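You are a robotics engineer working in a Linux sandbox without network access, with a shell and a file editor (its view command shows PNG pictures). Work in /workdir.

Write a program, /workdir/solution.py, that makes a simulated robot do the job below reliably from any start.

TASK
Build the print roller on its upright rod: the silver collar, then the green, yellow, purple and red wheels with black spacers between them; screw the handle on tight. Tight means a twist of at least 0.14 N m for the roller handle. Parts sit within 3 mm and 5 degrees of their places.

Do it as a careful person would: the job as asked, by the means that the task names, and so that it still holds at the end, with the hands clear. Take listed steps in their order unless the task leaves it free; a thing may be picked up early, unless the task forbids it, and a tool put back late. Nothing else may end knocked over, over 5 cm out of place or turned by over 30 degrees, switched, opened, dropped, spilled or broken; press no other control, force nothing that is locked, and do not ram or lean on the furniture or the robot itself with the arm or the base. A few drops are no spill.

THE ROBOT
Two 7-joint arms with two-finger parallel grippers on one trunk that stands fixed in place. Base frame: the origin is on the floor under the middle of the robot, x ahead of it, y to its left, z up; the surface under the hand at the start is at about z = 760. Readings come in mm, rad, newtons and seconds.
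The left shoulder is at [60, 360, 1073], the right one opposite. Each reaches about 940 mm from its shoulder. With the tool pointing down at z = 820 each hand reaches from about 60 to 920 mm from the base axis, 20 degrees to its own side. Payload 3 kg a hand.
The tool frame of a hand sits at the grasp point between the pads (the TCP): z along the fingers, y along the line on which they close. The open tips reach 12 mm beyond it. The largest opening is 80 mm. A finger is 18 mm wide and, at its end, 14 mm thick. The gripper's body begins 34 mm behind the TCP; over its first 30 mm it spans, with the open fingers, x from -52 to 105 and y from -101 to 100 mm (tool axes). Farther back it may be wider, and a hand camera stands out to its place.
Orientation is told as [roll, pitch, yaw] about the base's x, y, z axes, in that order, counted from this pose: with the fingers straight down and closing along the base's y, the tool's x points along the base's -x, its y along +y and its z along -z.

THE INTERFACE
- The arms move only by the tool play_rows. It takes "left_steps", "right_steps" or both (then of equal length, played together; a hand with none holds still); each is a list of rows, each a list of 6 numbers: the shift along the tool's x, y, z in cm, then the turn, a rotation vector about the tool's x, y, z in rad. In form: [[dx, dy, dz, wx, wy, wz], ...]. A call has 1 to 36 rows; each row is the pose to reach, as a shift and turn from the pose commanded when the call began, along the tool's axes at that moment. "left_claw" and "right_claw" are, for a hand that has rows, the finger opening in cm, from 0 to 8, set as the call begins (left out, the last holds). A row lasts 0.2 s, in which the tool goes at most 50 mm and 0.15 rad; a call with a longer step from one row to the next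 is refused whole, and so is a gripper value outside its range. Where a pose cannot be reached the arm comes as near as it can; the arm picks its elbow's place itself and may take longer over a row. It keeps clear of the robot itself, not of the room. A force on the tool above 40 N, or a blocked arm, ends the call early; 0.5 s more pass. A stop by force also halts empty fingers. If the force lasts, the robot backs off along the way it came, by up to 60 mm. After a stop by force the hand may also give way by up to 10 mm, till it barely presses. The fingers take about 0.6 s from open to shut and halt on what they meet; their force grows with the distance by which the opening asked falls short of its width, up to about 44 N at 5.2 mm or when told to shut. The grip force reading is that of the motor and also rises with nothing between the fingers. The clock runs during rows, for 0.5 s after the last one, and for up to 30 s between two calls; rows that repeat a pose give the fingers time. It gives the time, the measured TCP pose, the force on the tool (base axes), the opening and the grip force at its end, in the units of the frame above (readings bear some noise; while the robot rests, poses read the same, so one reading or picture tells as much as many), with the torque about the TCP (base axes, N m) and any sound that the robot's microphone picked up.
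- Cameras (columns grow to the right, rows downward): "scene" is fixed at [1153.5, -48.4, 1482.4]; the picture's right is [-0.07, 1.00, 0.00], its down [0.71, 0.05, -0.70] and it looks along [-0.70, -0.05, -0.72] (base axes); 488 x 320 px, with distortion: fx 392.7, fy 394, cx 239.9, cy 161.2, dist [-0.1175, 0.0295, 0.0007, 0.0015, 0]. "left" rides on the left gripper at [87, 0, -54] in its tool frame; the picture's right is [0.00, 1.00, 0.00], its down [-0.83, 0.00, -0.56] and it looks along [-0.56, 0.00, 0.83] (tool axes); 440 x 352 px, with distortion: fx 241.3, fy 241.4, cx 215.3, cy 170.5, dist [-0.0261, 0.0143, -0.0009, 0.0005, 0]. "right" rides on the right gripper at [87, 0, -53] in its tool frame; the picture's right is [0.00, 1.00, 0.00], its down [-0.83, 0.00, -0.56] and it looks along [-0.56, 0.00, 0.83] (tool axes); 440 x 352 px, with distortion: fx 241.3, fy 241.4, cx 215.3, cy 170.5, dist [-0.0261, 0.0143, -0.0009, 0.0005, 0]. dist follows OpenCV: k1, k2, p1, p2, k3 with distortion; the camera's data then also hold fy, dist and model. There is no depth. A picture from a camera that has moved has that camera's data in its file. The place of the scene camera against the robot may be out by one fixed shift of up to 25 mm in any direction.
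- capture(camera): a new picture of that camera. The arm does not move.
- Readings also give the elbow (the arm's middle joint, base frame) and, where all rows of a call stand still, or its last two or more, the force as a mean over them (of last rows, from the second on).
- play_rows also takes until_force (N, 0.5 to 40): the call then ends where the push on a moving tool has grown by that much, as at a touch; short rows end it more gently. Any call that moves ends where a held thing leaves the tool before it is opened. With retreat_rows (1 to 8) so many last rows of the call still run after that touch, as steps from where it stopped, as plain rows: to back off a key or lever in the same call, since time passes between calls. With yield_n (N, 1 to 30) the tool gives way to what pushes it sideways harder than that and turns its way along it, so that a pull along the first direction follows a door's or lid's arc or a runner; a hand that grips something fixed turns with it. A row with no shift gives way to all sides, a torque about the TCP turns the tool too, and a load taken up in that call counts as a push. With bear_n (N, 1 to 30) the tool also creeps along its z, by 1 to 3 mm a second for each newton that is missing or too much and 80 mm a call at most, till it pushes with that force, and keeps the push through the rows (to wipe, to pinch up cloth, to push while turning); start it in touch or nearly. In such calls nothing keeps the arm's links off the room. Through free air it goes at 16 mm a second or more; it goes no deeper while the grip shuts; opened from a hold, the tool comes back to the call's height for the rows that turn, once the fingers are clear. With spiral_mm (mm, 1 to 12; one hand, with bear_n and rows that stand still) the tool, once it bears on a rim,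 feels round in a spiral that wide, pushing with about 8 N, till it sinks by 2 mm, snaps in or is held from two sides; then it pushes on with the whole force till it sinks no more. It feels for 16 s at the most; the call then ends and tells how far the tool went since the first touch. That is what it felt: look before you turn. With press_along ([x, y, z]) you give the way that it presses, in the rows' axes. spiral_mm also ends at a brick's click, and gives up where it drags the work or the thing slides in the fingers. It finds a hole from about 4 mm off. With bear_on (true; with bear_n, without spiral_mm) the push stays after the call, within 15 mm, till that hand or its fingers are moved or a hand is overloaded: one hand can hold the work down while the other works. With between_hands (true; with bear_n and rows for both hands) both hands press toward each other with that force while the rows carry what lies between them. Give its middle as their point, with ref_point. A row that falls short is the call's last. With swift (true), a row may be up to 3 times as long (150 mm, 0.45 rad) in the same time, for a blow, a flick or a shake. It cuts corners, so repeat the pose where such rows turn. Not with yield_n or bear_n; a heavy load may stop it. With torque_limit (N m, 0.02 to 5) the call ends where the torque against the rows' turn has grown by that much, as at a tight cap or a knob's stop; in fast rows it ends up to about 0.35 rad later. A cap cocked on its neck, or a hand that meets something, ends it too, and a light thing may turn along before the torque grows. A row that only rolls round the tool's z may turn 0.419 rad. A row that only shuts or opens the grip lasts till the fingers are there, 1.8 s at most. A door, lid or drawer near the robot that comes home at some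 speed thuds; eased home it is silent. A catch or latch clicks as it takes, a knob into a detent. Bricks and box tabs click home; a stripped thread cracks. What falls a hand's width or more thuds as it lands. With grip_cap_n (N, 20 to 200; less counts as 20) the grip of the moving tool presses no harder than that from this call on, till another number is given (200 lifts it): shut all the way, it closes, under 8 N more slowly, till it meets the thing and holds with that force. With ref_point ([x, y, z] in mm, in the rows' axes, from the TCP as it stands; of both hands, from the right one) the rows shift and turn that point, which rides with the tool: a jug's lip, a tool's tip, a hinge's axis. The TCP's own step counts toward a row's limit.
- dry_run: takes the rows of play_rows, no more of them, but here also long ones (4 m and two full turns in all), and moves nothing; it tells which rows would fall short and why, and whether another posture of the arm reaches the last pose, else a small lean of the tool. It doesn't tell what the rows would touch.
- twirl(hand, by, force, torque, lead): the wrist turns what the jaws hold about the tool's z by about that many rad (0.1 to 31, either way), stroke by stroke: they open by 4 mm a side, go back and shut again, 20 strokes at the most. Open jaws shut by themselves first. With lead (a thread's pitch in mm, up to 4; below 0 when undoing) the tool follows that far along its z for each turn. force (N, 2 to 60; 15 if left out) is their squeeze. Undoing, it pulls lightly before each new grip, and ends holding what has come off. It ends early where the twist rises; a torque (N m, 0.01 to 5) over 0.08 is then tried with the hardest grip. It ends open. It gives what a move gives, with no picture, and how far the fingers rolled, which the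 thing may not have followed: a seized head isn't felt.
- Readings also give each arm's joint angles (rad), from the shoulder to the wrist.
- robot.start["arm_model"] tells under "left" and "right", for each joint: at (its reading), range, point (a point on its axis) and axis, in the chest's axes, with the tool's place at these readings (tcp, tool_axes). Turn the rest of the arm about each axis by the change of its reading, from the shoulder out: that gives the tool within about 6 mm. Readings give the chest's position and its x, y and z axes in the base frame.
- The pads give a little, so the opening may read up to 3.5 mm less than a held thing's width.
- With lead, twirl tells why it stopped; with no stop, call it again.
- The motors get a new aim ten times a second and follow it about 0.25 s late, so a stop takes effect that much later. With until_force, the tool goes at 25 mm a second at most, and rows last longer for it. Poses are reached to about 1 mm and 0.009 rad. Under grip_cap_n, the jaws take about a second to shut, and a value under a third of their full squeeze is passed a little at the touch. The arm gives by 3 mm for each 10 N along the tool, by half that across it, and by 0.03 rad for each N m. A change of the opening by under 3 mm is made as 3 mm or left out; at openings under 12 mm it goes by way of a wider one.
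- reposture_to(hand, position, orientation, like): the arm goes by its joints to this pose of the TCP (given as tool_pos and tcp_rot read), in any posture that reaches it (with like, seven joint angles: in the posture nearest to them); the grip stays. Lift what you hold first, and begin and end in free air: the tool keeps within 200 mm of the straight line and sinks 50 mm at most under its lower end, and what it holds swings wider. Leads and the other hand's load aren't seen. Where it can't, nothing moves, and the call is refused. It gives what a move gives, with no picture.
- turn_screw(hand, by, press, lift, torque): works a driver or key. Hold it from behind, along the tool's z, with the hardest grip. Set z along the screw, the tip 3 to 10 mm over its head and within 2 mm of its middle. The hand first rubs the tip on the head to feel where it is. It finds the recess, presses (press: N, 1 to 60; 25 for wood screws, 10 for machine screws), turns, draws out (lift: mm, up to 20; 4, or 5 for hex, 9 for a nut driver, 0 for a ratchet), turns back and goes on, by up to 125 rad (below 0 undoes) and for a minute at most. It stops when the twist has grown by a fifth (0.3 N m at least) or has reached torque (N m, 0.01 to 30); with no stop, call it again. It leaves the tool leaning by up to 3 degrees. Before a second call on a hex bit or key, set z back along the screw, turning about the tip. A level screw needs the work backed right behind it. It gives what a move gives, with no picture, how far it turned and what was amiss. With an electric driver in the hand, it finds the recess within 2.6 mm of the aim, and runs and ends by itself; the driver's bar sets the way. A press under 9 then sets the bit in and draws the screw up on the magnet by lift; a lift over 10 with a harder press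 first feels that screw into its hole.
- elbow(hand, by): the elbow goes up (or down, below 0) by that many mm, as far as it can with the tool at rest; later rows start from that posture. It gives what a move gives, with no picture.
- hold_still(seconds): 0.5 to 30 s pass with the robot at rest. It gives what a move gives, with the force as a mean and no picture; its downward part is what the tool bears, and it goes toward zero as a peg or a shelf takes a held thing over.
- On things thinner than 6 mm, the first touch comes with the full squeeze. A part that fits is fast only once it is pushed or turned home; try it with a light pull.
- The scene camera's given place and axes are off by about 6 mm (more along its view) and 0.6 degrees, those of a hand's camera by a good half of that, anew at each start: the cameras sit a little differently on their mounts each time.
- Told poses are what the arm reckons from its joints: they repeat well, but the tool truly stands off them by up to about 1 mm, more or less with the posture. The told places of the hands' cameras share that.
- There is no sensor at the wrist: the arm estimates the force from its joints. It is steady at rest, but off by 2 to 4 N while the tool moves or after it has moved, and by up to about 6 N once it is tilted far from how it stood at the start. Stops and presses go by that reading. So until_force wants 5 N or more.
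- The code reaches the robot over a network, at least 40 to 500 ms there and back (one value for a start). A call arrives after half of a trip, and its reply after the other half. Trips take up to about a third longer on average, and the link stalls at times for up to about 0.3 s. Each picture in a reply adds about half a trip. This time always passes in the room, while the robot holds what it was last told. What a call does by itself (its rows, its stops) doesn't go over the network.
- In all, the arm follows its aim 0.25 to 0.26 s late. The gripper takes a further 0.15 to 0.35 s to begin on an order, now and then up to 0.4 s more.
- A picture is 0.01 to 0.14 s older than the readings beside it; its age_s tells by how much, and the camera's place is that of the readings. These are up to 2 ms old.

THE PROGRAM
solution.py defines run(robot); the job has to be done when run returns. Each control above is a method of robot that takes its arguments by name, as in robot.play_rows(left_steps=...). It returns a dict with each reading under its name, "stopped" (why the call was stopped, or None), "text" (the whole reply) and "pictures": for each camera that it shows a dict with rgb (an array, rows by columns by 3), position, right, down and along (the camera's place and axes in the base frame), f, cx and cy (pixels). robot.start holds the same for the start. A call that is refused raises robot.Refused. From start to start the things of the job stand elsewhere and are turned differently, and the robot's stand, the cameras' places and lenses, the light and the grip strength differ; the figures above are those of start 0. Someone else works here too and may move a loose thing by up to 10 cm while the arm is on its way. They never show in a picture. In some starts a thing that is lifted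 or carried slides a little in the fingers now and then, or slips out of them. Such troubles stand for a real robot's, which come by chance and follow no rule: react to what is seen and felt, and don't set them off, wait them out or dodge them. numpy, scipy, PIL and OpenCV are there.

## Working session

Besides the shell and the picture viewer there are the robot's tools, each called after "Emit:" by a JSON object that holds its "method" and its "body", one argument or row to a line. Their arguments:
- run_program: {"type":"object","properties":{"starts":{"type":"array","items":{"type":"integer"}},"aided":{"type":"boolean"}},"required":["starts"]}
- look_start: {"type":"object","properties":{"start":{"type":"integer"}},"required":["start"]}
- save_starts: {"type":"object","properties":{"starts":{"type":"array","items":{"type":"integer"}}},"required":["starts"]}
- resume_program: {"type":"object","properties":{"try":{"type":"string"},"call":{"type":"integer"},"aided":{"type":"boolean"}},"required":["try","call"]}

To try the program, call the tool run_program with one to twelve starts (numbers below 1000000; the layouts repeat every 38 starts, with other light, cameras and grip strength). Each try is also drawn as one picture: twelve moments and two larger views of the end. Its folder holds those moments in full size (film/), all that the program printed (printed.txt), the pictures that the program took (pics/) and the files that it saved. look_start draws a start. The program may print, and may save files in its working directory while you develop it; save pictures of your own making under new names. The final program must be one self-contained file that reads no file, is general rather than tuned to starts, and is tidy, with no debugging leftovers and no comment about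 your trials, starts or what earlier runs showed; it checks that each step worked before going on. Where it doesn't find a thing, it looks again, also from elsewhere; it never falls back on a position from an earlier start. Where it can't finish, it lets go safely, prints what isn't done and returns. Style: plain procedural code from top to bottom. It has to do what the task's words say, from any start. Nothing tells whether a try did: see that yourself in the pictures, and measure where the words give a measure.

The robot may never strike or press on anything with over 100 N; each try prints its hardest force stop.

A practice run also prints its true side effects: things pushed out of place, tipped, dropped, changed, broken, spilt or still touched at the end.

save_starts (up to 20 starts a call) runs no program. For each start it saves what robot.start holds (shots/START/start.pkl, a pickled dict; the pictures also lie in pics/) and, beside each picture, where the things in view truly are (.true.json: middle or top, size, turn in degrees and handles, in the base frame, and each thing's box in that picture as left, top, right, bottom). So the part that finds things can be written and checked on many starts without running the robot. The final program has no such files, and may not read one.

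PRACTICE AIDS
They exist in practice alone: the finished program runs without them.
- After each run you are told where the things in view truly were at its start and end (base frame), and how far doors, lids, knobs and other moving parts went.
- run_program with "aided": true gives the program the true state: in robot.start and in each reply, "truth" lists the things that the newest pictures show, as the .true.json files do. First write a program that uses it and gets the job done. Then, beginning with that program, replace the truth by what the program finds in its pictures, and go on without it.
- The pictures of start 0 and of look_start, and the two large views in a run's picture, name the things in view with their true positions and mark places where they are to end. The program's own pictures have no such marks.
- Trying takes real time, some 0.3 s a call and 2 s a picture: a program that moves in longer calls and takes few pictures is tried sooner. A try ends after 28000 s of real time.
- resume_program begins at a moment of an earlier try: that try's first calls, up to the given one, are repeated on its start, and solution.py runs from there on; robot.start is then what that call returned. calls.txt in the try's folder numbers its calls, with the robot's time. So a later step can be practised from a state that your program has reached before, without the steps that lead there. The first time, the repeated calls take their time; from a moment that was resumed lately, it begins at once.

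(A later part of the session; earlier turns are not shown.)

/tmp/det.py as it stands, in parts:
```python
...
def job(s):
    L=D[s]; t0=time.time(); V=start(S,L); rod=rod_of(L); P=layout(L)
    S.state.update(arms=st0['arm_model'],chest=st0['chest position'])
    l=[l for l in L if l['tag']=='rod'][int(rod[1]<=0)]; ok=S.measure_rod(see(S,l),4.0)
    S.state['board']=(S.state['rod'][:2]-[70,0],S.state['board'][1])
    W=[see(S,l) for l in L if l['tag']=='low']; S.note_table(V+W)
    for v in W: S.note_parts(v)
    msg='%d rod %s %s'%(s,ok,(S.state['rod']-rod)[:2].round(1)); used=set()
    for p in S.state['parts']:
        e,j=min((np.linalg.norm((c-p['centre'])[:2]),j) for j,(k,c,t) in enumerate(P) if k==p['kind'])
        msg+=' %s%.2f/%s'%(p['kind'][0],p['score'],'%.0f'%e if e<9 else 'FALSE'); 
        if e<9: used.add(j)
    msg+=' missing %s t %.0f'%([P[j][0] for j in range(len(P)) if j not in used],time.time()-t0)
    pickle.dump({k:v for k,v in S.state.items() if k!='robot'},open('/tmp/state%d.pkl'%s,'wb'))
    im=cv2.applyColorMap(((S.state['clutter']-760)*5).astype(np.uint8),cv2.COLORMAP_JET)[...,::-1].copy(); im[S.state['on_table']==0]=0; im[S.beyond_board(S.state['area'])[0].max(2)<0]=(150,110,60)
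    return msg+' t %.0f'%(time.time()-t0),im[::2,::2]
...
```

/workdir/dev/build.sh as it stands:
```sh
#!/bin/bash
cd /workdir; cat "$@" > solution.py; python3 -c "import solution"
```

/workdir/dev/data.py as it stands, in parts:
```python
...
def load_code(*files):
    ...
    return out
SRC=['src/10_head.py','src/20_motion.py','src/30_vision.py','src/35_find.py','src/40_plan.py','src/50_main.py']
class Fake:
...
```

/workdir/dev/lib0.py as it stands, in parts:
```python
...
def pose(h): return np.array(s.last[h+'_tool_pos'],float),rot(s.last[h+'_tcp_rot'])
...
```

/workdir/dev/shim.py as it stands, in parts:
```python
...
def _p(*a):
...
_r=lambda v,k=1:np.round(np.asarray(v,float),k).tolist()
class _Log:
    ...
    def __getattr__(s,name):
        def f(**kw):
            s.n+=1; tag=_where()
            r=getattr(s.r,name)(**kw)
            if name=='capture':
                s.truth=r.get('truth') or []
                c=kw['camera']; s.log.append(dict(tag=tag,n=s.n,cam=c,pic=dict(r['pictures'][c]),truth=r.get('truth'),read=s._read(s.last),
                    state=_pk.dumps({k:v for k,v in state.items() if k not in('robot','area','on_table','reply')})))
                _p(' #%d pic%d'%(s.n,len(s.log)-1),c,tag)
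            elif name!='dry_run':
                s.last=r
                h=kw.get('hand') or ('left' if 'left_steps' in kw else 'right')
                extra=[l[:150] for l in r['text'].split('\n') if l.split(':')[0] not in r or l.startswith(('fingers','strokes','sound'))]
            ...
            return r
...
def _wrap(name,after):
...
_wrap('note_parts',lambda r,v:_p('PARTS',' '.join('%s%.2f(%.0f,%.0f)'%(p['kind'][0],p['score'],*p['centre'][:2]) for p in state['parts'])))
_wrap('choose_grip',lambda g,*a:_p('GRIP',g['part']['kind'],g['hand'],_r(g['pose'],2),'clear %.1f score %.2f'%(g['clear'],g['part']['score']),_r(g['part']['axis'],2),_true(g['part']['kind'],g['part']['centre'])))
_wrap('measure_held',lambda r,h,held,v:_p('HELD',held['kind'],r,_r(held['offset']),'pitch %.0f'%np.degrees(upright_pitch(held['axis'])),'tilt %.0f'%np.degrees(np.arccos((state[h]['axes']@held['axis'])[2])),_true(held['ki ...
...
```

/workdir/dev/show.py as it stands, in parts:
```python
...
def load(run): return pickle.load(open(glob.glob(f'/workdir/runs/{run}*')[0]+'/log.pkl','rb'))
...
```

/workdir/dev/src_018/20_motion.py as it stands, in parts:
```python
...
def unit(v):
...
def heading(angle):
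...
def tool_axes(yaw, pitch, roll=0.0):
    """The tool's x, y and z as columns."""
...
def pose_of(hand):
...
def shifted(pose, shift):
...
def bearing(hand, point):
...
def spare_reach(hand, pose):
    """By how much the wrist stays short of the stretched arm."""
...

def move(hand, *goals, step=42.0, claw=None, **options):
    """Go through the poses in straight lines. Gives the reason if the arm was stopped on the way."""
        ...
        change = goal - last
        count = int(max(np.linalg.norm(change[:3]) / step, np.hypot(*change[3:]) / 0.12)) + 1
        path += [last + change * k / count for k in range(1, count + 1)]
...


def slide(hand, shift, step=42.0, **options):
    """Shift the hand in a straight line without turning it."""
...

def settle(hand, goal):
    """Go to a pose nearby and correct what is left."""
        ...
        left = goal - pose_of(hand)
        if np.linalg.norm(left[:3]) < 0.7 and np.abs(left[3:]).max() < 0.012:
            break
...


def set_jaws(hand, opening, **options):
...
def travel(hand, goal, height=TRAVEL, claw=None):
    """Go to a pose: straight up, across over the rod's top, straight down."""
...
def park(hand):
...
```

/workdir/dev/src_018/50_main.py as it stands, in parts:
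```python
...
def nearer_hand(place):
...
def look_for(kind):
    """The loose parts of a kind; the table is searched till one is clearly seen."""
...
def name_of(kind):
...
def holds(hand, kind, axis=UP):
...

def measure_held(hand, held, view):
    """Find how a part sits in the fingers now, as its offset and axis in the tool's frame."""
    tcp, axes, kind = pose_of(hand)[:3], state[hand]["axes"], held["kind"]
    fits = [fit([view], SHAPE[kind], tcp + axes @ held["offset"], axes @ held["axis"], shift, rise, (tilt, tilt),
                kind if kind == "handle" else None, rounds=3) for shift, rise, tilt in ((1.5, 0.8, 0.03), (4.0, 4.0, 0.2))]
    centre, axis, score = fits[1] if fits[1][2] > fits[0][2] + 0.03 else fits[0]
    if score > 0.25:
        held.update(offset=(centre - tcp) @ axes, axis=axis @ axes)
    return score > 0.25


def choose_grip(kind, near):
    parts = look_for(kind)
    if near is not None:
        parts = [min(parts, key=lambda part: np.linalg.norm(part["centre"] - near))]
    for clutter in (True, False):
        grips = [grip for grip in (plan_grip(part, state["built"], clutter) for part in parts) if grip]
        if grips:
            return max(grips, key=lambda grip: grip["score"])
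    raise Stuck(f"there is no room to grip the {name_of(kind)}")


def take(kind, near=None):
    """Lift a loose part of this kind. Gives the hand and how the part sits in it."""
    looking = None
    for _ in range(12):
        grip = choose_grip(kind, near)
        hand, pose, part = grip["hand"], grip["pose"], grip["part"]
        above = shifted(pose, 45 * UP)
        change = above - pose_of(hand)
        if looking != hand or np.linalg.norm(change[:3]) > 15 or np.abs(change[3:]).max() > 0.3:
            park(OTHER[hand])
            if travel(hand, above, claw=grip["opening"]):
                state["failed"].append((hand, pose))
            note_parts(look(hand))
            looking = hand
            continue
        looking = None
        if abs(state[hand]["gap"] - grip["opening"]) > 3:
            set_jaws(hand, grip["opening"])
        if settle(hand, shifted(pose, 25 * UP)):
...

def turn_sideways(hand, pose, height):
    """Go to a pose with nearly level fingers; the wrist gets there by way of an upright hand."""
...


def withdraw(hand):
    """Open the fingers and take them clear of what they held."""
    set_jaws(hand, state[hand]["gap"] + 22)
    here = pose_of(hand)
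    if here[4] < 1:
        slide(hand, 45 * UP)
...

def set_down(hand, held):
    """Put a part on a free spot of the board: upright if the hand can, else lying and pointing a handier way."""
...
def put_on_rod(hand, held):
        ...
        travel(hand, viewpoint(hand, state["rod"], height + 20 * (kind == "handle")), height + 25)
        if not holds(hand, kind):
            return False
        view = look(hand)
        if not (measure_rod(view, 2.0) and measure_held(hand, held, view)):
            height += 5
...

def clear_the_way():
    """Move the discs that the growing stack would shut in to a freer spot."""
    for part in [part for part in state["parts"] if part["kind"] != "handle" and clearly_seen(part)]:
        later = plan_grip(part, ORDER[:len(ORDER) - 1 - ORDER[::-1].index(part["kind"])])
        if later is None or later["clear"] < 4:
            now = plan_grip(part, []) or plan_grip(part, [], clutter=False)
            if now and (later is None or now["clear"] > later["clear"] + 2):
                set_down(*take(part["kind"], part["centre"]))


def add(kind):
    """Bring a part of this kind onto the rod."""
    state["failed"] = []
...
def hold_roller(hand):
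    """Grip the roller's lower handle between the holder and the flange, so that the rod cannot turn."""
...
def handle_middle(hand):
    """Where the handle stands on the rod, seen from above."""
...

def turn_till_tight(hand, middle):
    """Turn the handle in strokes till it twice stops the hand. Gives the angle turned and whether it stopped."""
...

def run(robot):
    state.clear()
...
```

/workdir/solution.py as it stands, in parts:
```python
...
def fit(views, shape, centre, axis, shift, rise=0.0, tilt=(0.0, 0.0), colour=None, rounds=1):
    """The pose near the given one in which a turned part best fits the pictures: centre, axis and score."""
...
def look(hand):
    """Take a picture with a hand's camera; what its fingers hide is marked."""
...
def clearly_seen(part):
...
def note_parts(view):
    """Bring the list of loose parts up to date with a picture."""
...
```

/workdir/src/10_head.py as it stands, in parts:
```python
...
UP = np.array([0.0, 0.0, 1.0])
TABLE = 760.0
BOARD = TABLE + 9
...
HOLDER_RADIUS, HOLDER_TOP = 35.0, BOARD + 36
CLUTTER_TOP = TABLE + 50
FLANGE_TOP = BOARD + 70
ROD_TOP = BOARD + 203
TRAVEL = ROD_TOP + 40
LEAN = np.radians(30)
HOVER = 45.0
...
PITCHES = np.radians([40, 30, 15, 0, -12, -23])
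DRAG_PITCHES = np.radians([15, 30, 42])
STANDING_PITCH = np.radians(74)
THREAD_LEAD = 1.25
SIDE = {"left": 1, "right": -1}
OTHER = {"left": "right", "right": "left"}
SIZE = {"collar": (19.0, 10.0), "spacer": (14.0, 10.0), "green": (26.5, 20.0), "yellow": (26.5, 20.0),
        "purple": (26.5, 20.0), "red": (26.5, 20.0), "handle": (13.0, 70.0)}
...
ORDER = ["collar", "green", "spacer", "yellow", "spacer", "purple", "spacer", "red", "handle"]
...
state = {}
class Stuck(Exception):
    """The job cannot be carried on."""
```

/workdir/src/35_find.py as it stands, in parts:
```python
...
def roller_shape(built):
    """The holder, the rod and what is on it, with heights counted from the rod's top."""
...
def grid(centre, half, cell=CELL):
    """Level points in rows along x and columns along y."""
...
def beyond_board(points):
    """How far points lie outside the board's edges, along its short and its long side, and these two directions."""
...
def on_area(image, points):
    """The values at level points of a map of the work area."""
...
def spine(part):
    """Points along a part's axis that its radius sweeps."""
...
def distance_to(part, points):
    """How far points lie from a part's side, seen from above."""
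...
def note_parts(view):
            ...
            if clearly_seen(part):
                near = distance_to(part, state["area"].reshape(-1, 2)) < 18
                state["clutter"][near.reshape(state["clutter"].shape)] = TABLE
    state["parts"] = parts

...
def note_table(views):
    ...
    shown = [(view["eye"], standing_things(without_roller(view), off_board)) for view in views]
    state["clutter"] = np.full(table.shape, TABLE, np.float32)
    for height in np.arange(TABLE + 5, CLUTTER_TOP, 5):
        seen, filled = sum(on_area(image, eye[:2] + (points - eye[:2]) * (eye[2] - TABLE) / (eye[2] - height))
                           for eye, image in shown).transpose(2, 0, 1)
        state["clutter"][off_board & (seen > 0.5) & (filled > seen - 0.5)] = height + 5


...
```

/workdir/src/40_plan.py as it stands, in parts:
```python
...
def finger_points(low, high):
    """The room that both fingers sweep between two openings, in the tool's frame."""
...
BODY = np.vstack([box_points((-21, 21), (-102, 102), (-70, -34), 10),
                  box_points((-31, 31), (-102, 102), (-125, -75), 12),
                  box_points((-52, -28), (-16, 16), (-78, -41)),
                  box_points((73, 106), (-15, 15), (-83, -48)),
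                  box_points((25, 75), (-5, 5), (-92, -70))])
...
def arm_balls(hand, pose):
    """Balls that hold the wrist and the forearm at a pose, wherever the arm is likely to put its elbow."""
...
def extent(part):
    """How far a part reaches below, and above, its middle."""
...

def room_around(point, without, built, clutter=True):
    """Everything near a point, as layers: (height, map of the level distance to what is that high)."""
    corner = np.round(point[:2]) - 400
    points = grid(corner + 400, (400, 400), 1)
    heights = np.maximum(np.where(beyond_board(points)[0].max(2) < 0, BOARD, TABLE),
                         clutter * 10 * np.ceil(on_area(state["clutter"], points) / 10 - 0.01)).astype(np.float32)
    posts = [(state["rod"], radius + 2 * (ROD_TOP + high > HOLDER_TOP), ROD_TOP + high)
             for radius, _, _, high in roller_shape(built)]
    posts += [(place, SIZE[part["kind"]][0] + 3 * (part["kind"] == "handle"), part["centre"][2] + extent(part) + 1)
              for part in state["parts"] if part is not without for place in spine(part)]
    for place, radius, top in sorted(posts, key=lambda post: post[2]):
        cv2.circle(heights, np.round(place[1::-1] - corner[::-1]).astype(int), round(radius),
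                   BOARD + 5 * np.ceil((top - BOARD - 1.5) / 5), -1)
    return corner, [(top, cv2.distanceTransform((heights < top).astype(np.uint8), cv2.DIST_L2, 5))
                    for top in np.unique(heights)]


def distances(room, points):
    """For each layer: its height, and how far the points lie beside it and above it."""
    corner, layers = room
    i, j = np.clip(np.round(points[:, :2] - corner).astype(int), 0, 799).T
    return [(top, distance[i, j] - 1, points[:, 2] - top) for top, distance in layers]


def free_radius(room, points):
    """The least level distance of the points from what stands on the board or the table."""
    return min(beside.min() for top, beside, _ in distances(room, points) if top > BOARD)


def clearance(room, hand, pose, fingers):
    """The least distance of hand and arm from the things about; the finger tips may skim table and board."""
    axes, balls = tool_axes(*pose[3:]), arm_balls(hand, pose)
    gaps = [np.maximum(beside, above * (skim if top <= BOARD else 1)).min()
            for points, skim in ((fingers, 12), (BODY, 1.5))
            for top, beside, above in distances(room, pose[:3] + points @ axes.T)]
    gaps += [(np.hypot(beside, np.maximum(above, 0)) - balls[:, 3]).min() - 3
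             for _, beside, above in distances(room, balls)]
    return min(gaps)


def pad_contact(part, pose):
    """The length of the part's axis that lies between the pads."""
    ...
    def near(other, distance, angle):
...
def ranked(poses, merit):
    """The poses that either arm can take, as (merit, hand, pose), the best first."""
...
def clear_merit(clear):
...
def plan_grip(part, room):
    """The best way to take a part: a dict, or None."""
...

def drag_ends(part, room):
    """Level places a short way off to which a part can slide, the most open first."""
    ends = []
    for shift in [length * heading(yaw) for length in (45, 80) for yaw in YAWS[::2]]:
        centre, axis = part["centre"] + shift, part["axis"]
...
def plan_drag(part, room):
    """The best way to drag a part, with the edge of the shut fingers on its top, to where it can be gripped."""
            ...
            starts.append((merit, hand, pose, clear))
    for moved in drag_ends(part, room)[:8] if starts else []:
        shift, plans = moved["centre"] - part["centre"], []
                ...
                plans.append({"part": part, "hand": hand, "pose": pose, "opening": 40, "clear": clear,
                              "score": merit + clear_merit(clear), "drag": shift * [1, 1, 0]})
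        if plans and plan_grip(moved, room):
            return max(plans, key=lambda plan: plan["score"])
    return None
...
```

View /tmp/m1.png

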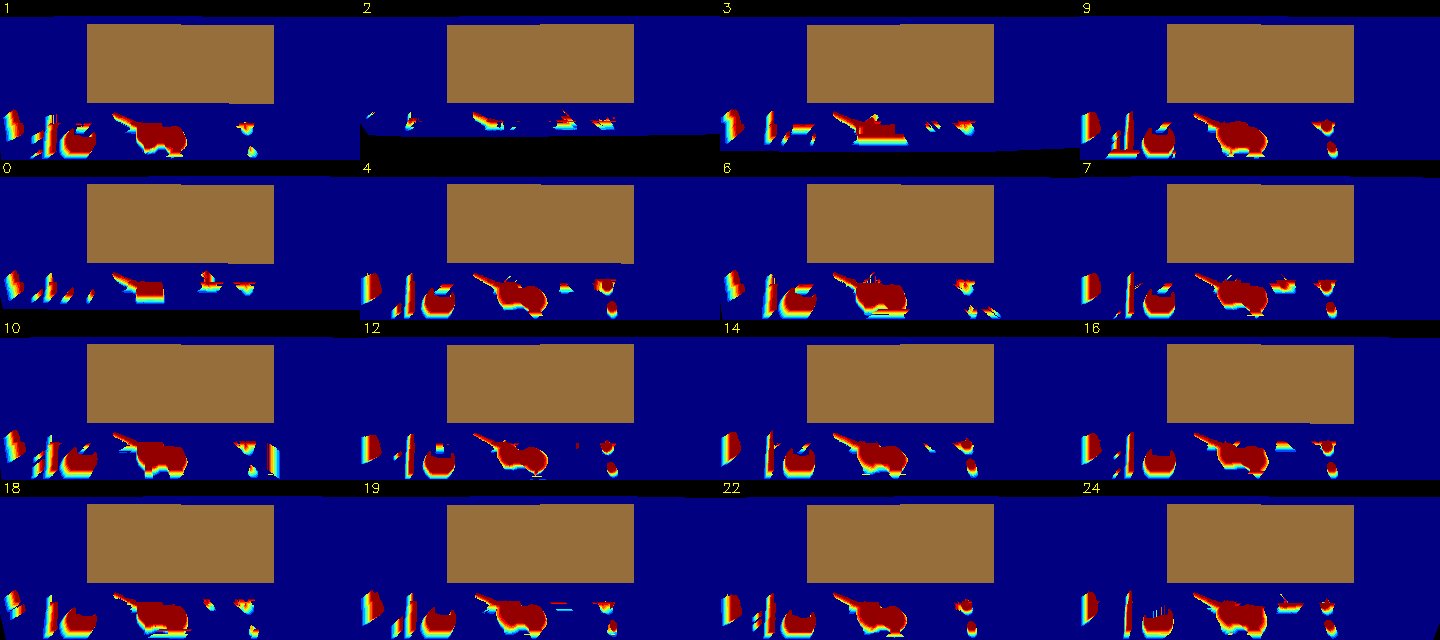

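```bash
cd /workdir; python3 /tmp/pl.py
```

```text
0 s:l0/y-4/c14 p:r40/y196/c8 s:r0/y172/c10 h:r-22/y174/c3 t6
1 h:r-21/y80/c34 t5
2 s:r0/y76/c8 h:r15/y63/c31 t10
3 [purple later r40/y204/c4 now r40/y204/c9 noclutter r30/y-76/c14 r42/y204/c14 drag [-43. -12.]] p:r40/y204/c4 r:r30/y140/c4 h:r0/y57/c6 t6
4 h:r-12/y25/c23 t6
6 t5
7 t4
9 [spacer later NONE now NONE noclutter NONE NONE] c:r0/y188/c14 s:NONE h:l-17/y-104/c34 t19
10 s:r0/y92/c12 h:l-20/y-86/c8 t5
12 h:r-19/y187/c43 t6
14 [spacer later NONE now NONE noclutter NONE NONE] s:NONE h:r-21/y31/c35 t13
16 r:l-23/y-84/c7 h:l-19/y-96/c26 t7
18 y:l15/y-92/c14 p:r40/y196/c12 s:r0/y180/c6 h:r-19/y2/c41 t7
19 [spacer later l0/y-164/c3 now l15/y-156/c12 noclutter l15/y-156/c12 l15/y-164/c7 drag [11. 44.]] y:l15/y-92/c14 s:l0/y-164/c3 h:r-21/y156/c34 t12
22 [spacer later NONE now NONE noclutter r-23/y156/c4 NONE] s:NONE h:r-21/y140/c4 t16
24 h:l-23/y-66/c13 t7
```

```bash
cd /workdir; cat > /tmp/dr.py <<'E'
import sys,time; sys.path.insert(0,'/workdir/dev')
from data import *
import cv2
S=load_code(*SRC); ims=[]
def d(g): return 'NONE' if not g else '%s%.0f/y%.0f/c%.0f%s'%(g['hand'][0],np.degrees(g['pose'][4]),np.degrees(g['pose'][3]),g['clear'],' drag %s'%g['drag'][:2].round() if 'drag' in g else '')
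for s in (9,14,22):
    S.state.clear(); S.state.update(pickle.load(open('/tmp/state%d.pkl'%s,'rb')))
    part=max(S.state['parts'],key=lambda p:p['centre'][0]*(p['kind']=='spacer'))
    for cl in (True,False):
        room=S.room_around(part['centre'],part,[],cl)
        top = part["centre"] + part["axis"] * (5 + np.array([16, 16, 0]))
        poses = [np.r_[top - S.tool_axes(yaw, pitch) @ [-9, 0, 12], yaw, pitch] for yaw in S.YAWS for pitch in S.DRAG_PITCHES]
        shut,apart=S.finger_points(0,0),S.finger_points(40,40)
        C=sorted([(round(float(S.clearance(room,h,p,shut))),round(float(S.clearance(room,h,S.shifted(p,45*S.UP),apart))),h[0],*np.degrees(p[3:]).round().astype(int).tolist(),int(S.spare_reach(h,p))) for m,h,p in S.ranked(poses,lambda p:0)],reverse=True)
        print(s,cl,(part['centre']-S.state['rod']).round()[:2],C[:4]); print('   ends',[((m['centre']-part['centre'])[:2].round().astype(int).tolist(),d(S.plan_grip(m,room))) for m in S.drag_ends(part,room)[:8]])
E
python3 /tmp/dr.py
```

```text
9 True [53. -3.] [(-1, 14, 'l', 36, 30, 21), (-1, 11, 'l', 44, 42, 10), (-1, 10, 'l', 28, 30, 9), (-1, 9, 'r', -52, 30, 13)]
   ends [([40, 69], 'l30/y60/c6'), ([19, 78], 'l15/y-172/c4'), ([58, 56], 'l30/y76/c11'), ([32, 31], 'NONE'), ([22, 39], 'NONE'), ([40, 21], 'NONE'), ([11, 44], 'NONE'), ([44, 9], 'NONE')]
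9 False [53. -3.] [(8, 8, 'l', 52, 42, 29), (8, 7, 'l', 68, 42, 67), (8, 6, 'l', 60, 42, 48), (7, 11, 'l', 44, 42, 10)]
   ends [([80, -6], 'l-23/y-108/c2'), ([78, 17], 'l30/y68/c14'), ([75, -27], 'NONE'), ([71, 38], 'l30/y76/c14'), ([65, -47], 'r-23/y100/c10'), ([58, 56], 'l30/y76/c14'), ([49, -63], 'r30/y-60/c14'), ([40, 69], 'l30/y44/c12')]
14 True [52. 55.] [(0, 20, 'l', 68, 42, 30), (0, 19, 'l', 76, 30, 55), (0, 17, 'l', 68, 30, 41), (0, 8, 'l', 60, 30, 28)]
   ends [([19, 78], 'l15/y-180/c10'), ([22, 39], 'l15/y-172/c11'), ([40, 69], 'l30/y-172/c4'), ([28, -35], 'NONE'), ([36, -26], 'NONE'), ([32, 31], 'l15/y-172/c4'), ([42, -15], 'NONE'), ([58, 56], 'NONE')]
14 False [52. 55.] [(21, 23, 'l', 76, 30, 55), (17, 17, 'l', 68, 30, 41), (13, 29, 'l', 60, 42, 11), (13, 28, 'l', 68, 42, 30)]
   ends [([58, 56], 'l30/y-172/c14'), ([40, 69], 'l30/y-172/c7'), ([71, 38], 'l30/y-172/c14'), ([78, 17], 'l-23/y-76/c12'), ([32, 31], 'l15/y-164/c4'), ([40, 21], 'l30/y68/c8'), ([80, -6], 'l-23/y-84/c5'), ([44, 9], 'l30/y68/c7')]
22 True [ 51. -49.] [(-1, 22, 'r', -44, 42, 11), (-1, 22, 'r', -52, 42, 30), (-1, 21, 'r', -60, 42, 49), (-1, 20, 'r', -68, 42, 68)]
   ends [([17, -42], 'r15/y172/c5'), ([22, 39], 'NONE'), ([28, -35], 'r15/y164/c7'), ([40, 69], 'NONE'), ([32, 31], 'NONE'), ([30, -74], 'r15/y164/c2'), ([19, 78], 'NONE'), ([40, 21], 'NONE')]
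22 False [ 51. -49.] [(18, 28, 'r', -44, 42, 11), (18, 18, 'r', -68, 30, 75), (13, 26, 'r', -52, 42, 30), (13, 26, 'r', -60, 42, 49)]
   ends [([49, -63], 'r30/y156/c6'), ([65, -47], 'r30/y180/c14'), ([75, -27], 'r30/y180/c13'), ([80, -6], 'r30/y-68/c14'), ([42, -15], 'r30/y-44/c14'), ([78, 17], 'r-23/y108/c14'), ([45, -3], 'r30/y-52/c11'), ([36, -26], 'r30/y-44/c8')]
```

```bash
cd /workdir; python3 - <<'E'
def sub(f,a,b):
    t=open(f).read(); assert t.count(a)==1,(f,a,t.count(a)); open(f,'w').write(t.replace(a,b))
f='src/40_plan.py'; t=open(f).read(); a=t.index('def room_around'); b=t.index('def pad_contact')
t=t[:a]+'''def room_around(point, without, built, clutter=True):
    """Everything near a point, as layers: a height, the level distances to what is that high, and whether it is sure.

    Pictures overstate how high the other things on the table are, so their topmost layer is only a doubtful one.
    """
    corner = np.round(point[:2]) - 400
    points = grid(corner + 400, (400, 400), 1)
    others = clutter * on_area(state["clutter"], points)
    heights = np.where(beyond_board(points)[0].max(2) < 0, BOARD, TABLE)
    heights = np.float32(np.maximum(heights, (others > BOARD) * (CLUTTER_TOP - 15)))
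    posts = [(state["rod"], radius + 2 * (ROD_TOP + high > HOLDER_TOP), ROD_TOP + high)
             for radius, _, _, high in roller_shape(built)]
    posts += [(place, SIZE[part["kind"]][0] + 3 * (part["kind"] == "handle"), part["centre"][2] + extent(part) + 1)
              for part in state["parts"] if part is not without for place in spine(part)]
    for place, radius, top in sorted(posts, key=lambda post: post[2]):
        cv2.circle(heights, np.round(place[1::-1] - corner[::-1]).astype(int), round(radius),
                   BOARD + 5 * np.ceil((top - BOARD - 1.5) / 5), -1)
    layers = [(top, heights < top, True) for top in np.unique(heights)] + [(CLUTTER_TOP, others < CLUTTER_TOP - 9, False)]
    return corner, [(top, cv2.distanceTransform(np.uint8(free), cv2.DIST_L2, 5), sure) for top, free, sure in layers]


def distances(room, points):
    """For each layer: how far the points lie beside it and above it, whether it is the ground, and whether it is sure."""
    corner, layers = room
    i, j = np.clip(np.round(points[:, :2] - corner).astype(int), 0, 799).T
    return [(distance[i, j] - 1, points[:, 2] - top, top <= BOARD, sure) for top, distance, sure in layers]


def free_radius(room, points):
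    """The least level distance of the points from what stands on the board or the table."""
    return min(beside.min() for beside, _, ground, _ in distances(room, points) if not ground)


def clearance(room, hand, pose, fingers):
    """The least distance of hand and arm from the things about; the finger tips may skim table and board."""
    axes, balls = tool_axes(*pose[3:]), arm_balls(hand, pose)
    gaps = [max(np.maximum(beside, above * (skim if ground else 1)).min(), -np.inf if sure else 4.5)
            for points, skim in ((fingers, 12), (BODY, 1.5))
            for beside, above, ground, sure in distances(room, pose[:3] + points @ axes.T)]
    gaps += [(np.hypot(beside, np.maximum(above, 0)) - balls[:, 3]).min() - 3
             for beside, above, _, _ in distances(room, balls)]
    return min(gaps)


'''+t[b:]
open(f,'w').write(t)
E
python3 /tmp/pl.py
```

```text
0 s:l0/y-4/c14 p:r40/y196/c8 s:r0/y172/c10 h:r-22/y174/c3 t6
1 h:r-21/y80/c34 t5
2 s:r0/y76/c8 h:r15/y63/c31 t9
3 [purple later r40/y204/c4 now r40/y204/c9 noclutter r30/y-76/c14 r42/y204/c14 drag [-43. -12.]] p:r40/y204/c4 r:r30/y140/c4 h:r0/y57/c6 t6
4 h:r-12/y25/c23 t6
6 t5
7 t4
9 [spacer later NONE now NONE noclutter NONE l30/y52/c4 drag [40. 69.]] c:r0/y188/c14 s:NONE h:l-17/y-104/c34 t17
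10 s:r0/y92/c12 h:l-20/y-86/c8 t5
12 h:r-19/y187/c43 t6
14 [spacer later NONE now NONE noclutter NONE NONE] s:NONE h:r-21/y31/c35 t12
16 r:l-23/y-84/c7 h:l-19/y-96/c26 t6
18 y:l15/y-92/c14 p:r40/y196/c12 s:r0/y180/c6 h:r-19/y2/c40 t6
19 [spacer later l0/y-164/c3 now l15/y-156/c12 noclutter l15/y-156/c12 l15/y-164/c13 drag [11. 44.]] y:l15/y-92/c14 s:l0/y-164/c3 h:r-21/y156/c34 t10
22 [spacer later NONE now NONE noclutter r-23/y156/c4 NONE] s:NONE h:r-21/y140/c4 t14
24 h:l-23/y-66/c13 t6
```

```bash
cd /workdir; cat > /tmp/dr.py <<'E'
import sys,time; sys.path.insert(0,'/workdir/dev')
from data import *
S=load_code(*SRC)
def why(room,h,pose,f):
    axes=S.tool_axes(*pose[3:]); B=S.arm_balls(h,pose); out=[]
    for n,P,sk in(('f',f,12),('b',S.BODY,1.5)):
        for (be,ab,g,su),L in zip(S.distances(room,pose[:3]+P@axes.T),room[1]):
            v=np.maximum(be,ab*(sk if g else 1))
            if su: out.append((round(float(v.min())),n,int(L[0]),P[v.argmin()].astype(int).tolist()))
    for (be,ab,g,su),L in zip(S.distances(room,B),room[1]):
        v=np.hypot(be,np.maximum(ab,0))-B[:,3]-3; out.append((round(float(v.min())),'a',int(L[0]),int(v.argmin())))
    return min(out,key=lambda o:o[0])
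for s,h,yp,sh in ((14,'l',(76,30),(19,78)),(14,'l',(68,30),(22,39)),(14,'l',(68,42),(22,39)),(22,'r',(-68,30),(28,-35)),(22,'r',(-52,42),(17,-42))):
    S.state.clear(); S.state.update(pickle.load(open('/tmp/state%d.pkl'%s,'rb'))); h={'l':'left','r':'right'}[h]
    part=max(S.state['parts'],key=lambda p:p['centre'][0]*(p['kind']=='spacer')); room=S.room_around(part['centre'],part,[])
    top = part["centre"] + part["axis"] * (5 + np.array([16, 16, 0])); y,p=np.radians(yp)
    pose=np.r_[top - S.tool_axes(y, p) @ [-9, 0, 12], y,p]; shift=np.r_[sh,765-part['centre'][2]]
    print(s,pose.round(1),why(room,h,pose,S.finger_points(0,0)),[why(room,h,S.shifted(pose,shift*[a,a,1]),S.finger_points(0,0)) for a in(.3,.6,1)])
E
python3 /tmp/dr.py
```

```text
14 [7.578e+02 1.020e+02 7.906e+02 1.300e+00 5.000e-01] (12, 'f', 795, [-11, -27, -24]) [(6, 'f', 769, [-9, 14, 12]), (0, 'b', 795, [-52, -16, -41]), (-1, 'b', 795, [-52, -16, -41])]
14 [7.575e+02 1.021e+02 7.906e+02 1.200e+00 5.000e-01] (11, 'f', 795, [-11, -27, -24]) [(4, 'f', 795, [-11, -27, -24]), (6, 'f', 795, [-11, -27, -24]), (0, 'b', 795, [-52, 3, -41])]
14 [7.587e+02 1.050e+02 7.906e+02 1.200e+00 7.000e-01] (7, 'b', 795, [-21, -43, -34]) [(0, 'b', 795, [-21, -43, -34]), (0, 'b', 795, [-21, -43, -34]), (-1, 'b', 789, [-52, 3, -47])]
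22 [ 7.072e+02 -4.710e+01  7.909e+02 -1.200e+00  5.000e-01] (5, 'b', 795, [-52, 9, -41]) [(-1, 'b', 795, [-52, 16, -41]), (-1, 'f', 795, [-10, 21, -16]), (-1, 'f', 779, [-9, 14, 3])]
22 [ 7.087e+02 -4.990e+01  7.909e+02 -9.000e-01  7.000e-01] (-1, 'b', 789, [-52, -3, -41]) [(-1, 'f', 795, [-11, 27, -24]), (-1, 'f', 795, [-11, 22, -24]), (-1, 'f', 789, [-10, 21, -12])]
```

```bash
cd /workdir; python3 - <<'E'
def sub(f,a,b):
    t=open(f).read(); assert t.count(a)==1,(f,a,t.count(a)); open(f,'w').write(t.replace(a,b))
f='src/35_find.py'
sub(f,'''    state["clutter"] = np.full(table.shape, TABLE, np.float32)
    for height in np.arange(TABLE + 5, CLUTTER_TOP, 5):
''','''    state["clutter"] = np.zeros((*table.shape, len(CLUTTER_TOPS)), np.float32)
    for height in np.arange(TABLE + 5, CLUTTER_TOPS[-1], 5):
''')
sub(f,'''        state["clutter"][off_board & (seen > 0.5) & (filled > seen - 0.5)] = height + 5
''','''        state["clutter"][off_board & (seen > 0.5) & (filled > seen - 0.5), np.sum(CLUTTER_TOPS <= height)] = 1
''')
sub(f,'''                near = distance_to(part, state["area"].reshape(-1, 2)) < 18
                state["clutter"][near.reshape(state["clutter"].shape)] = TABLE
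''','''                near = distance_to(part, state["area"].reshape(-1, 2)) < 18
                state["clutter"][near.reshape(state["on_table"].shape)] = 0
''')
sub('src/10_head.py','CLUTTER_TOP = TABLE + 50','CLUTTER_TOPS = TABLE + np.array([19.0, 33.0, 50.0])')
f='src/40_plan.py'
sub(f,'''    others = clutter * on_area(state["clutter"], points)
    heights = np.where(beyond_board(points)[0].max(2) < 0, BOARD, TABLE)
    heights = np.float32(np.maximum(heights, (others > BOARD) * (CLUTTER_TOP - 15)))
''','''    others = clutter * (on_area(state["clutter"], points) > 0.5) * CLUTTER_TOPS
    heights = np.where(beyond_board(points)[0].max(2) < 0, BOARD, TABLE)
    heights = np.float32(np.maximum(heights, others[..., :-1].max(2)))
''')
sub(f,'''    layers = [(top, heights < top, True) for top in np.unique(heights)] + [(CLUTTER_TOP, others < CLUTTER_TOP - 9, False)]
''','''    layers = [(top, heights < top, True) for top in np.unique(heights)]
    layers.append((CLUTTER_TOPS[-1], others[..., -1] == 0, False))
''')
sub(f,"for length in (45, 80) for yaw","for length in (30, 50, 80) for yaw")
sub(f,"drag_ends(part, room)[:8] if starts","drag_ends(part, room)[:12] if starts")
sub(f,"""    return min(beside.min() for beside, _, ground, _ in distances(room, points) if not ground)""","""    return min(beside.min() for beside, _, ground, sure in distances(room, points) if sure and not ground)""")
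sub('src/10_head.py','DRAG_PITCHES = np.radians([15, 30, 42])','DRAG_PITCHES = np.radians([12, 22, 30, 40])')
t=open('/tmp/det.py').read()
t=t.replace("cv2.applyColorMap(((S.state['clutter']-760)*5).astype(np.uint8),cv2.COLORMAP_JET)[...,::-1].copy()","(S.state['clutter']*225+30).astype(np.uint8)")
open('/tmp/det.py','w').write(t)
E
python3 /tmp/det.py | grep -v "missing \[\]"; python3 /tmp/pl.py | grep later
```

```text
3 [purple later r40/y204/c4 now r40/y204/c9 noclutter r30/y-76/c14 r40/y204/c12 drag [-48. -14.]] p:r40/y204/c4 r:r30/y140/c4 h:r0/y57/c6 t6
9 [spacer later NONE now NONE noclutter NONE l30/y52/c4 drag [40. 69.]] c:r0/y188/c14 s:NONE h:l-17/y-104/c34 t18
14 [spacer later NONE now NONE noclutter NONE l22/y76/c4 drag [19. 78.]] s:NONE h:r-22/y30/c35 t14
19 [spacer later l0/y-164/c3 now l15/y-156/c12 noclutter l15/y-156/c12 l12/y-172/c9 drag [15. 26.]] y:l15/y-92/c14 s:l0/y-164/c3 h:r-21/y156/c37 t11
22 [spacer later NONE now r30/y-20/c2 noclutter r-23/y164/c2 r22/y-60/c4 drag [ 18. -24.]] s:NONE h:r-21/y140/c4 t15
```

```bash
cd /workdir; python3 - <<'E'
def sub(f,a,b):
    t=open(f).read(); assert t.count(a)==1,(f,a,t.count(a)); open(f,'w').write(t.replace(a,b))
f='src/40_plan.py'
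sub(f,'''        if plans and plan_grip(moved, room):
''','''        if plans and clear_of(plan_grip(moved, room)) > 3.5:
''')
sub(f,'''"score": merit + clear_merit(clear), "drag": shift * [1, 1, 0]})''','''"score": merit + clear_merit(clear), "moved": moved})''')
sub(f,'''def drag_ends(''','''def clear_of(plan):
    return plan["clear"] if plan else 0.0


def drag_ends(''')
f='src/20_motion.py'
sub(f,'def move(hand, *goals, step=42.0, claw=None, **options):','def move(hand, *goals, turn=0.12, claw=None, **options):')
sub(f,'int(max(np.linalg.norm(change[:3]) / step, np.hypot(*change[3:]) / 0.12)) + 1','int(max(np.linalg.norm(change[:3]) / 42, np.hypot(*change[3:]) / turn)) + 1')
sub(f,'def settle(hand, goal):','def settle(hand, goal, within=0.7):')
sub(f,'np.linalg.norm(left[:3]) < 0.7 and','np.linalg.norm(left[:3]) < within and')
sub('src/10_head.py','THREAD_LEAD = 1.25\n','THREAD_LEAD, THREAD_TURNS = 1.25, 4\n')
f='src/50_main.py'; t=open(f).read()
a=t.index('def measure_held'); b=t.index('def turn_sideways')
t=t[:a]+'''def measure_held(hand, held, view):
    """Find how a part sits in the fingers now, as its offset and axis in the tool's frame."""
    tcp, axes, kind = pose_of(hand)[:3], state[hand]["axes"], held["kind"]
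    shape = WHEEL_FACE if kind in WHEELS else SHAPE[kind]
    unmoved, slid = (fit([view], shape, tcp + axes @ held["offset"], axes @ held["axis"], shift, rise, (tilt, tilt),
                         kind if kind == "handle" else None, rounds=3)
                     for shift, rise, tilt in ((1.5, 0.8, 0.03), (4.0, 3.0, 0.2)))
    centre, axis, score = slid if slid[2] > unmoved[2] + 0.05 else unmoved
    if score > 0.25:
        held.update(offset=(centre - tcp) @ axes, axis=axis @ axes)
    return score > 0.25


def choose_plan(kind, near):
    """How to grip one of the parts of a kind or, where none has room for that, how to drag one out first."""
    parts = look_for(kind)
    if near is not None:
        parts = [min(parts, key=lambda part: np.linalg.norm(part["centre"] - near))]
    for clutter in (True, False):
        rooms = [(part, room_around(part["centre"], part, state["built"], clutter)) for part in parts]
        plans = [plan_grip(*room) for room in rooms]
        if max(map(clear_of, plans)) < 3:
            drags = [plan_drag(*room) for room in rooms]
            plans = drags if any(drags) else plans
        if any(plans):
            return max(filter(None, plans), key=lambda plan: plan["score"])
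    raise Stuck(f"there is no room to grip the {name_of(kind)}")


def drag(hand, pose, part, moved):
    """Press the shut fingers on a part's top and draw it along to its new place."""
    set_jaws(hand, 0)
    if settle(hand, shifted(pose, 15 * UP), 1.2) and slide(hand, -24 * UP, step=5, until_force=6):
        slide(hand, (moved["centre"] - part["centre"]) * [1, 1, 0], step=3, bear_n=8,
              press_along=[float(v) for v in -state[hand]["axes"][2]])
        part.update(moved)


def pinch(hand, pose, part, opening):
    """Grip a part and lift it. Gives how it sits in the fingers, or None."""
    kind = part["kind"]
    if abs(state[hand]["gap"] - opening) > 3:
        set_jaws(hand, opening)
    if settle(hand, shifted(pose, 25 * UP), 1.0):
        slide(hand, pose[:3] - pose_of(hand)[:3], step=12, until_force=7)
    if np.linalg.norm(pose[:3] - pose_of(hand)[:3]) > 3:
        return None
    set_jaws(hand, 0)
    offset, axis = np.array([part["centre"] - pose_of(hand)[:3], part["axis"]]) @ state[hand]["axes"]
    if holds(hand, kind, axis):
        slide(hand, 40 * UP)
    if not holds(hand, kind, axis):
        set_jaws(hand, opening)
        return None
    held = {"kind": kind, "offset": offset * [1, 0, 1], "axis": unit(axis * [1, abs(axis[1]) > 0.7, 1])}
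    state["parts"] = [other for other in state["parts"] if other is not part]
    state[hand]["held"] = held
    measure_held(hand, held, look(hand))
    return held


def take(kind, near=None):
    """Lift a loose part of this kind, after a last look from right over it. Gives the hand and how the part sits in it."""
    looking = None
    for _ in range(16):
        plan = choose_plan(kind, near)
        hand, pose, part = plan["hand"], plan["pose"], plan["part"]
        above = shifted(pose, HOVER * UP)
        change = above - pose_of(hand)
        if looking != hand or np.linalg.norm(change[:3]) > 15 or np.abs(change[3:]).max() > 0.3:
            park(OTHER[hand])
            if travel(hand, above, claw=plan["opening"]):
                state["failed"].append((hand, pose))
            note_parts(look(hand))
            looking = hand
            continue
        if "moved" in plan:
            drag(hand, pose, part, plan["moved"])
        elif pinch(hand, pose, part, plan["opening"]):
            return hand, state[hand]["held"]
        state["failed"].append((hand, pose))
        slide(hand, (above[2] - pose_of(hand)[2]) * UP)
        looking, near = None, None if near is None else part["centre"]
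    raise Stuck(f"the {name_of(kind)} could not be picked up")


'''+t[b:]
a=t.index('def clear_the_way'); b=t.index('def add(')
t=t[:a]+'''def clear_the_way():
    """Move the discs that the growing stack would shut in to a freer spot."""
    for part in [part for part in state["parts"] if part["kind"] != "handle" and clearly_seen(part)]:
        part = min(state["parts"], key=lambda other: np.linalg.norm(other["centre"] - part["centre"]))
        below = ORDER[:len(ORDER) - 1 - ORDER[::-1].index(part["kind"])]
        if clear_of(plan_grip(part, room_around(part["centre"], part, below))) < 3.5:
            room = room_around(part["centre"], part, [])
            if clear_of(plan_grip(part, room)) > 5 or plan_drag(part, room):
                set_down(*take(part["kind"], part["centre"]))


'''+t[b:]
a=t.index('def turn_till_tight'); b=t.index('def run(')
t=t[:a]+'''def turn_till_tight(hand, middle, turned):
    """Turn the handle in strokes till it stops the hand at once, twice over. Gives the angle turned in all."""
    place, facing = middle + 18 * UP, bearing(hand, middle)
    for pitch, first, last in ((0.0, 1.5, -3.1), (-LEAN / 2, 1.2, -1.2), (-LEAN, 1.0, -1.0)):
        start, end = (np.r_[place, facing + yaw, pitch] for yaw in sorted(SIDE[hand] * np.array([first, last]))[::-1])
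        if min(spare_reach(hand, shifted(pose, up * UP)) for pose in (start, end) for up in (0, 40)) > 12:
            break
    aside = np.r_[place[:2] - 160 * heading(facing)[:2], TRAVEL + 75]
    over = shifted(start, 40 * UP)
    way_in = np.r_[aside, pose_of(hand)[3:]], np.r_[aside, facing, pitch], np.r_[over[:3], facing, pitch], over
    if move(hand, *way_in, claw=44):
        raise Stuck("the hand cannot reach the handle")
    stops, most = 0, max(turned, FREE_TURN) + 3 * np.pi
    while turned < most and stops < 2:
        if not settle(hand, start, 1.1):
            raise Stuck("the hand cannot reach the handle")
        set_jaws(hand, 0, grip_cap_n=30)
        if not holds(hand, "handle"):
            raise Stuck("the handle is not between the fingers")
        free = turned < FREE_TURN - 0.3
        stroke = min(start[3] - end[3], FREE_TURN - turned) if free else 1.25
        goal = start - [0, 0, THREAD_LEAD * stroke / (2 * np.pi) + 0.3, stroke, 0]
        stopped = move(hand, goal, turn=0.12 if free else 0.06, torque_limit=0.45 if free else 0.3)
        stroke = start[3] - pose_of(hand)[3]
        turned += stroke
        stops = stops + 1 if stopped and stroke < 0.4 else 0
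        if stops == 2:
            move(hand, pose_of(hand) - [0, 0, 0, 0.1, 0])
        set_jaws(hand, 44)
    move(hand, np.r_[pose_of(hand)[:3], facing, pitch], np.r_[over[:3], facing, pitch], np.r_[aside, facing, pitch])
    return turned


def screw_handle():
    """Hold the roller with one hand and screw the handle down with the other."""
    turner = nearer_hand(state["rod"])
    park(turner)
    hold_roller(OTHER[turner])
    loose, turned = handle_middle(turner), 0.0
    for _ in range(3):
        turned = turn_till_tight(turner, loose, turned)
        sunk = loose[2] - handle_middle(turner)[2]
        if sunk > (2.0 if turned > FREE_TURN else THREAD_LEAD * THREAD_TURNS - 0.5):
            park(turner)
            withdraw(OTHER[turner])
            return
    raise Stuck("the handle was not seen to go down the thread")


def let_go():
    """Leave whatever a hand holds at rest, and take both hands away."""
    for hand in sorted(SIDE, key=lambda hand: -pose_of(hand)[2]):
        if state[hand].get("held"):
            set_down(hand, state[hand]["held"])
        elif pose_of(hand)[2] < TRAVEL + 40:
            withdraw(hand)
        park(hand)


'''+t[b:]
open(f,'w').write(t)
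sub(f,'''    set_jaws(hand, state[hand]["gap"] + 22)
''','''    set_jaws(hand, state[hand]["gap"] + 22)
    state[hand]["held"] = None
''')
sub(f,'''        if not holds(hand, kind):
            return False
        view = look(hand)''','''        if not holds(hand, kind):
            state[hand]["held"] = None
            return False
        view = look(hand)''')
f='src/10_head.py'
sub(f,'THREAD_LEAD, THREAD_TURNS = 1.25, 4\n','THREAD_LEAD, THREAD_TURNS = 1.25, 4\nFREE_TURN = 2 * np.pi * (THREAD_TURNS - 0.2)\n')
t=open(f).read(); a=t.index('SIZE = '); b=t.index('ORDER = ')
t=t[:a]+'''WHEELS = ("green", "yellow", "purple", "red")
# The radius and the length of each part.
SIZE = {"collar": (19.0, 10.0), "spacer": (14.0, 10.0), **dict.fromkeys(WHEELS, (26.5, 20.0)), "handle": (13.0, 70.0)}
# What the camera sees of each part: turned sections along its axis as (radius, bore, from, to).
SHAPE = {"collar": [(18.8, 4.5, -5, 5)], "spacer": [(13.7, 4.6, -5, 5)], **dict.fromkeys(WHEELS, [(24.7, 4.3, -10, 10)]),
         "handle": [(16.3, 4.3, -35, -31), (13.0, 0, -31, 34)]}
WHEEL_FACE = [(24.7, 4.3, 9, 10)]
'''+t[b:]
open(f,'w').write(t)
f='dev/shim.py'
sub(f,"_wrap('choose_grip',lambda g,*a:_p('GRIP',","_wrap('choose_plan',lambda g,*a:_p('GRIP' if 'moved' not in g else 'DRAG to %s'%_r(g['moved']['centre']),")
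sub(f,"if k not in('robot','area','on_table','reply')})))","if k not in('robot','area','on_table','reply','clutter')})))")
E
sed -i "s/g\['drag'\]\[:2\].round() if 'drag' in g/(g['moved']['centre']-g['part']['centre'])[:2].round() if 'moved' in g/" /tmp/pl.py; cp /tmp/det.py /tmp/pl.py dev/; dev/build.sh src/*.py dev/shim.py; python3 -m pyflakes solution.py 2>/dev/null | head; python3 /tmp/pl.py | grep later
```

```text
3 [purple later r40/y204/c4 now r40/y204/c9 noclutter r30/y-76/c14 r40/y204/c12 drag [-48. -14.]] p:r40/y204/c4 r:r30/y140/c4 h:r0/y57/c6 t7
9 [spacer later NONE now NONE noclutter NONE l30/y52/c4 drag [40. 69.]] c:r0/y188/c14 s:NONE h:l-17/y-104/c34 t19
14 [spacer later NONE now NONE noclutter NONE l22/y76/c4 drag [19. 78.]] s:NONE h:r-22/y30/c35 t14
19 [spacer later l0/y-164/c3 now l15/y-156/c12 noclutter l15/y-156/c12 l12/y-172/c9 drag [15. 26.]] y:l15/y-92/c14 s:l0/y-164/c3 h:r-21/y156/c37 t12
22 [spacer later NONE now r30/y-20/c2 noclutter r-23/y164/c2 r22/y-60/c4 drag [ 18. -24.]] s:NONE h:r-21/y140/c4 t15
```

```bash
cd /workdir; python3 - <<'E'
def sub(f,a,b):
    t=open(f).read(); assert t.count(a)==1,(f,a,t.count(a)); open(f,'w').write(t.replace(a,b))
f='src/50_main.py'
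sub(f,'''    for part in [part for part in state["parts"] if part["kind"] != "handle" and clearly_seen(part)]:
        part = min(state["parts"], key=lambda other: np.linalg.norm(other["centre"] - part["centre"]))
        below = ORDER[:len(ORDER) - 1 - ORDER[::-1].index(part["kind"])]
        if clear_of(plan_grip(part, room_around(part["centre"], part, below))) < 3.5:
            room = room_around(part["centre"], part, [])
            if clear_of(plan_grip(part, room)) > 5 or plan_drag(part, room):
                set_down(*take(part["kind"], part["centre"]))
''','''    shut_in = []
    for part in state["parts"]:
        if part["kind"] != "handle" and clearly_seen(part):
            below = ORDER[:len(ORDER) - 1 - ORDER[::-1].index(part["kind"])]
            later, now = (room_around(part["centre"], part, built) for built in (below, []))
            if clear_of(plan_grip(part, later)) < 3.5 and (clear_of(plan_grip(part, now)) > 5 or plan_drag(part, now)):
                shut_in.append(part)
    for part in shut_in:
        set_down(*take(part["kind"], part["centre"]))
''')
E
cat > /tmp/stop.py <<'E'

def add(kind): raise Stuck('test ends here')
E
dev/build.sh src/*.py dev/shim.py /tmp/stop.py
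```

```text
(no output)
```

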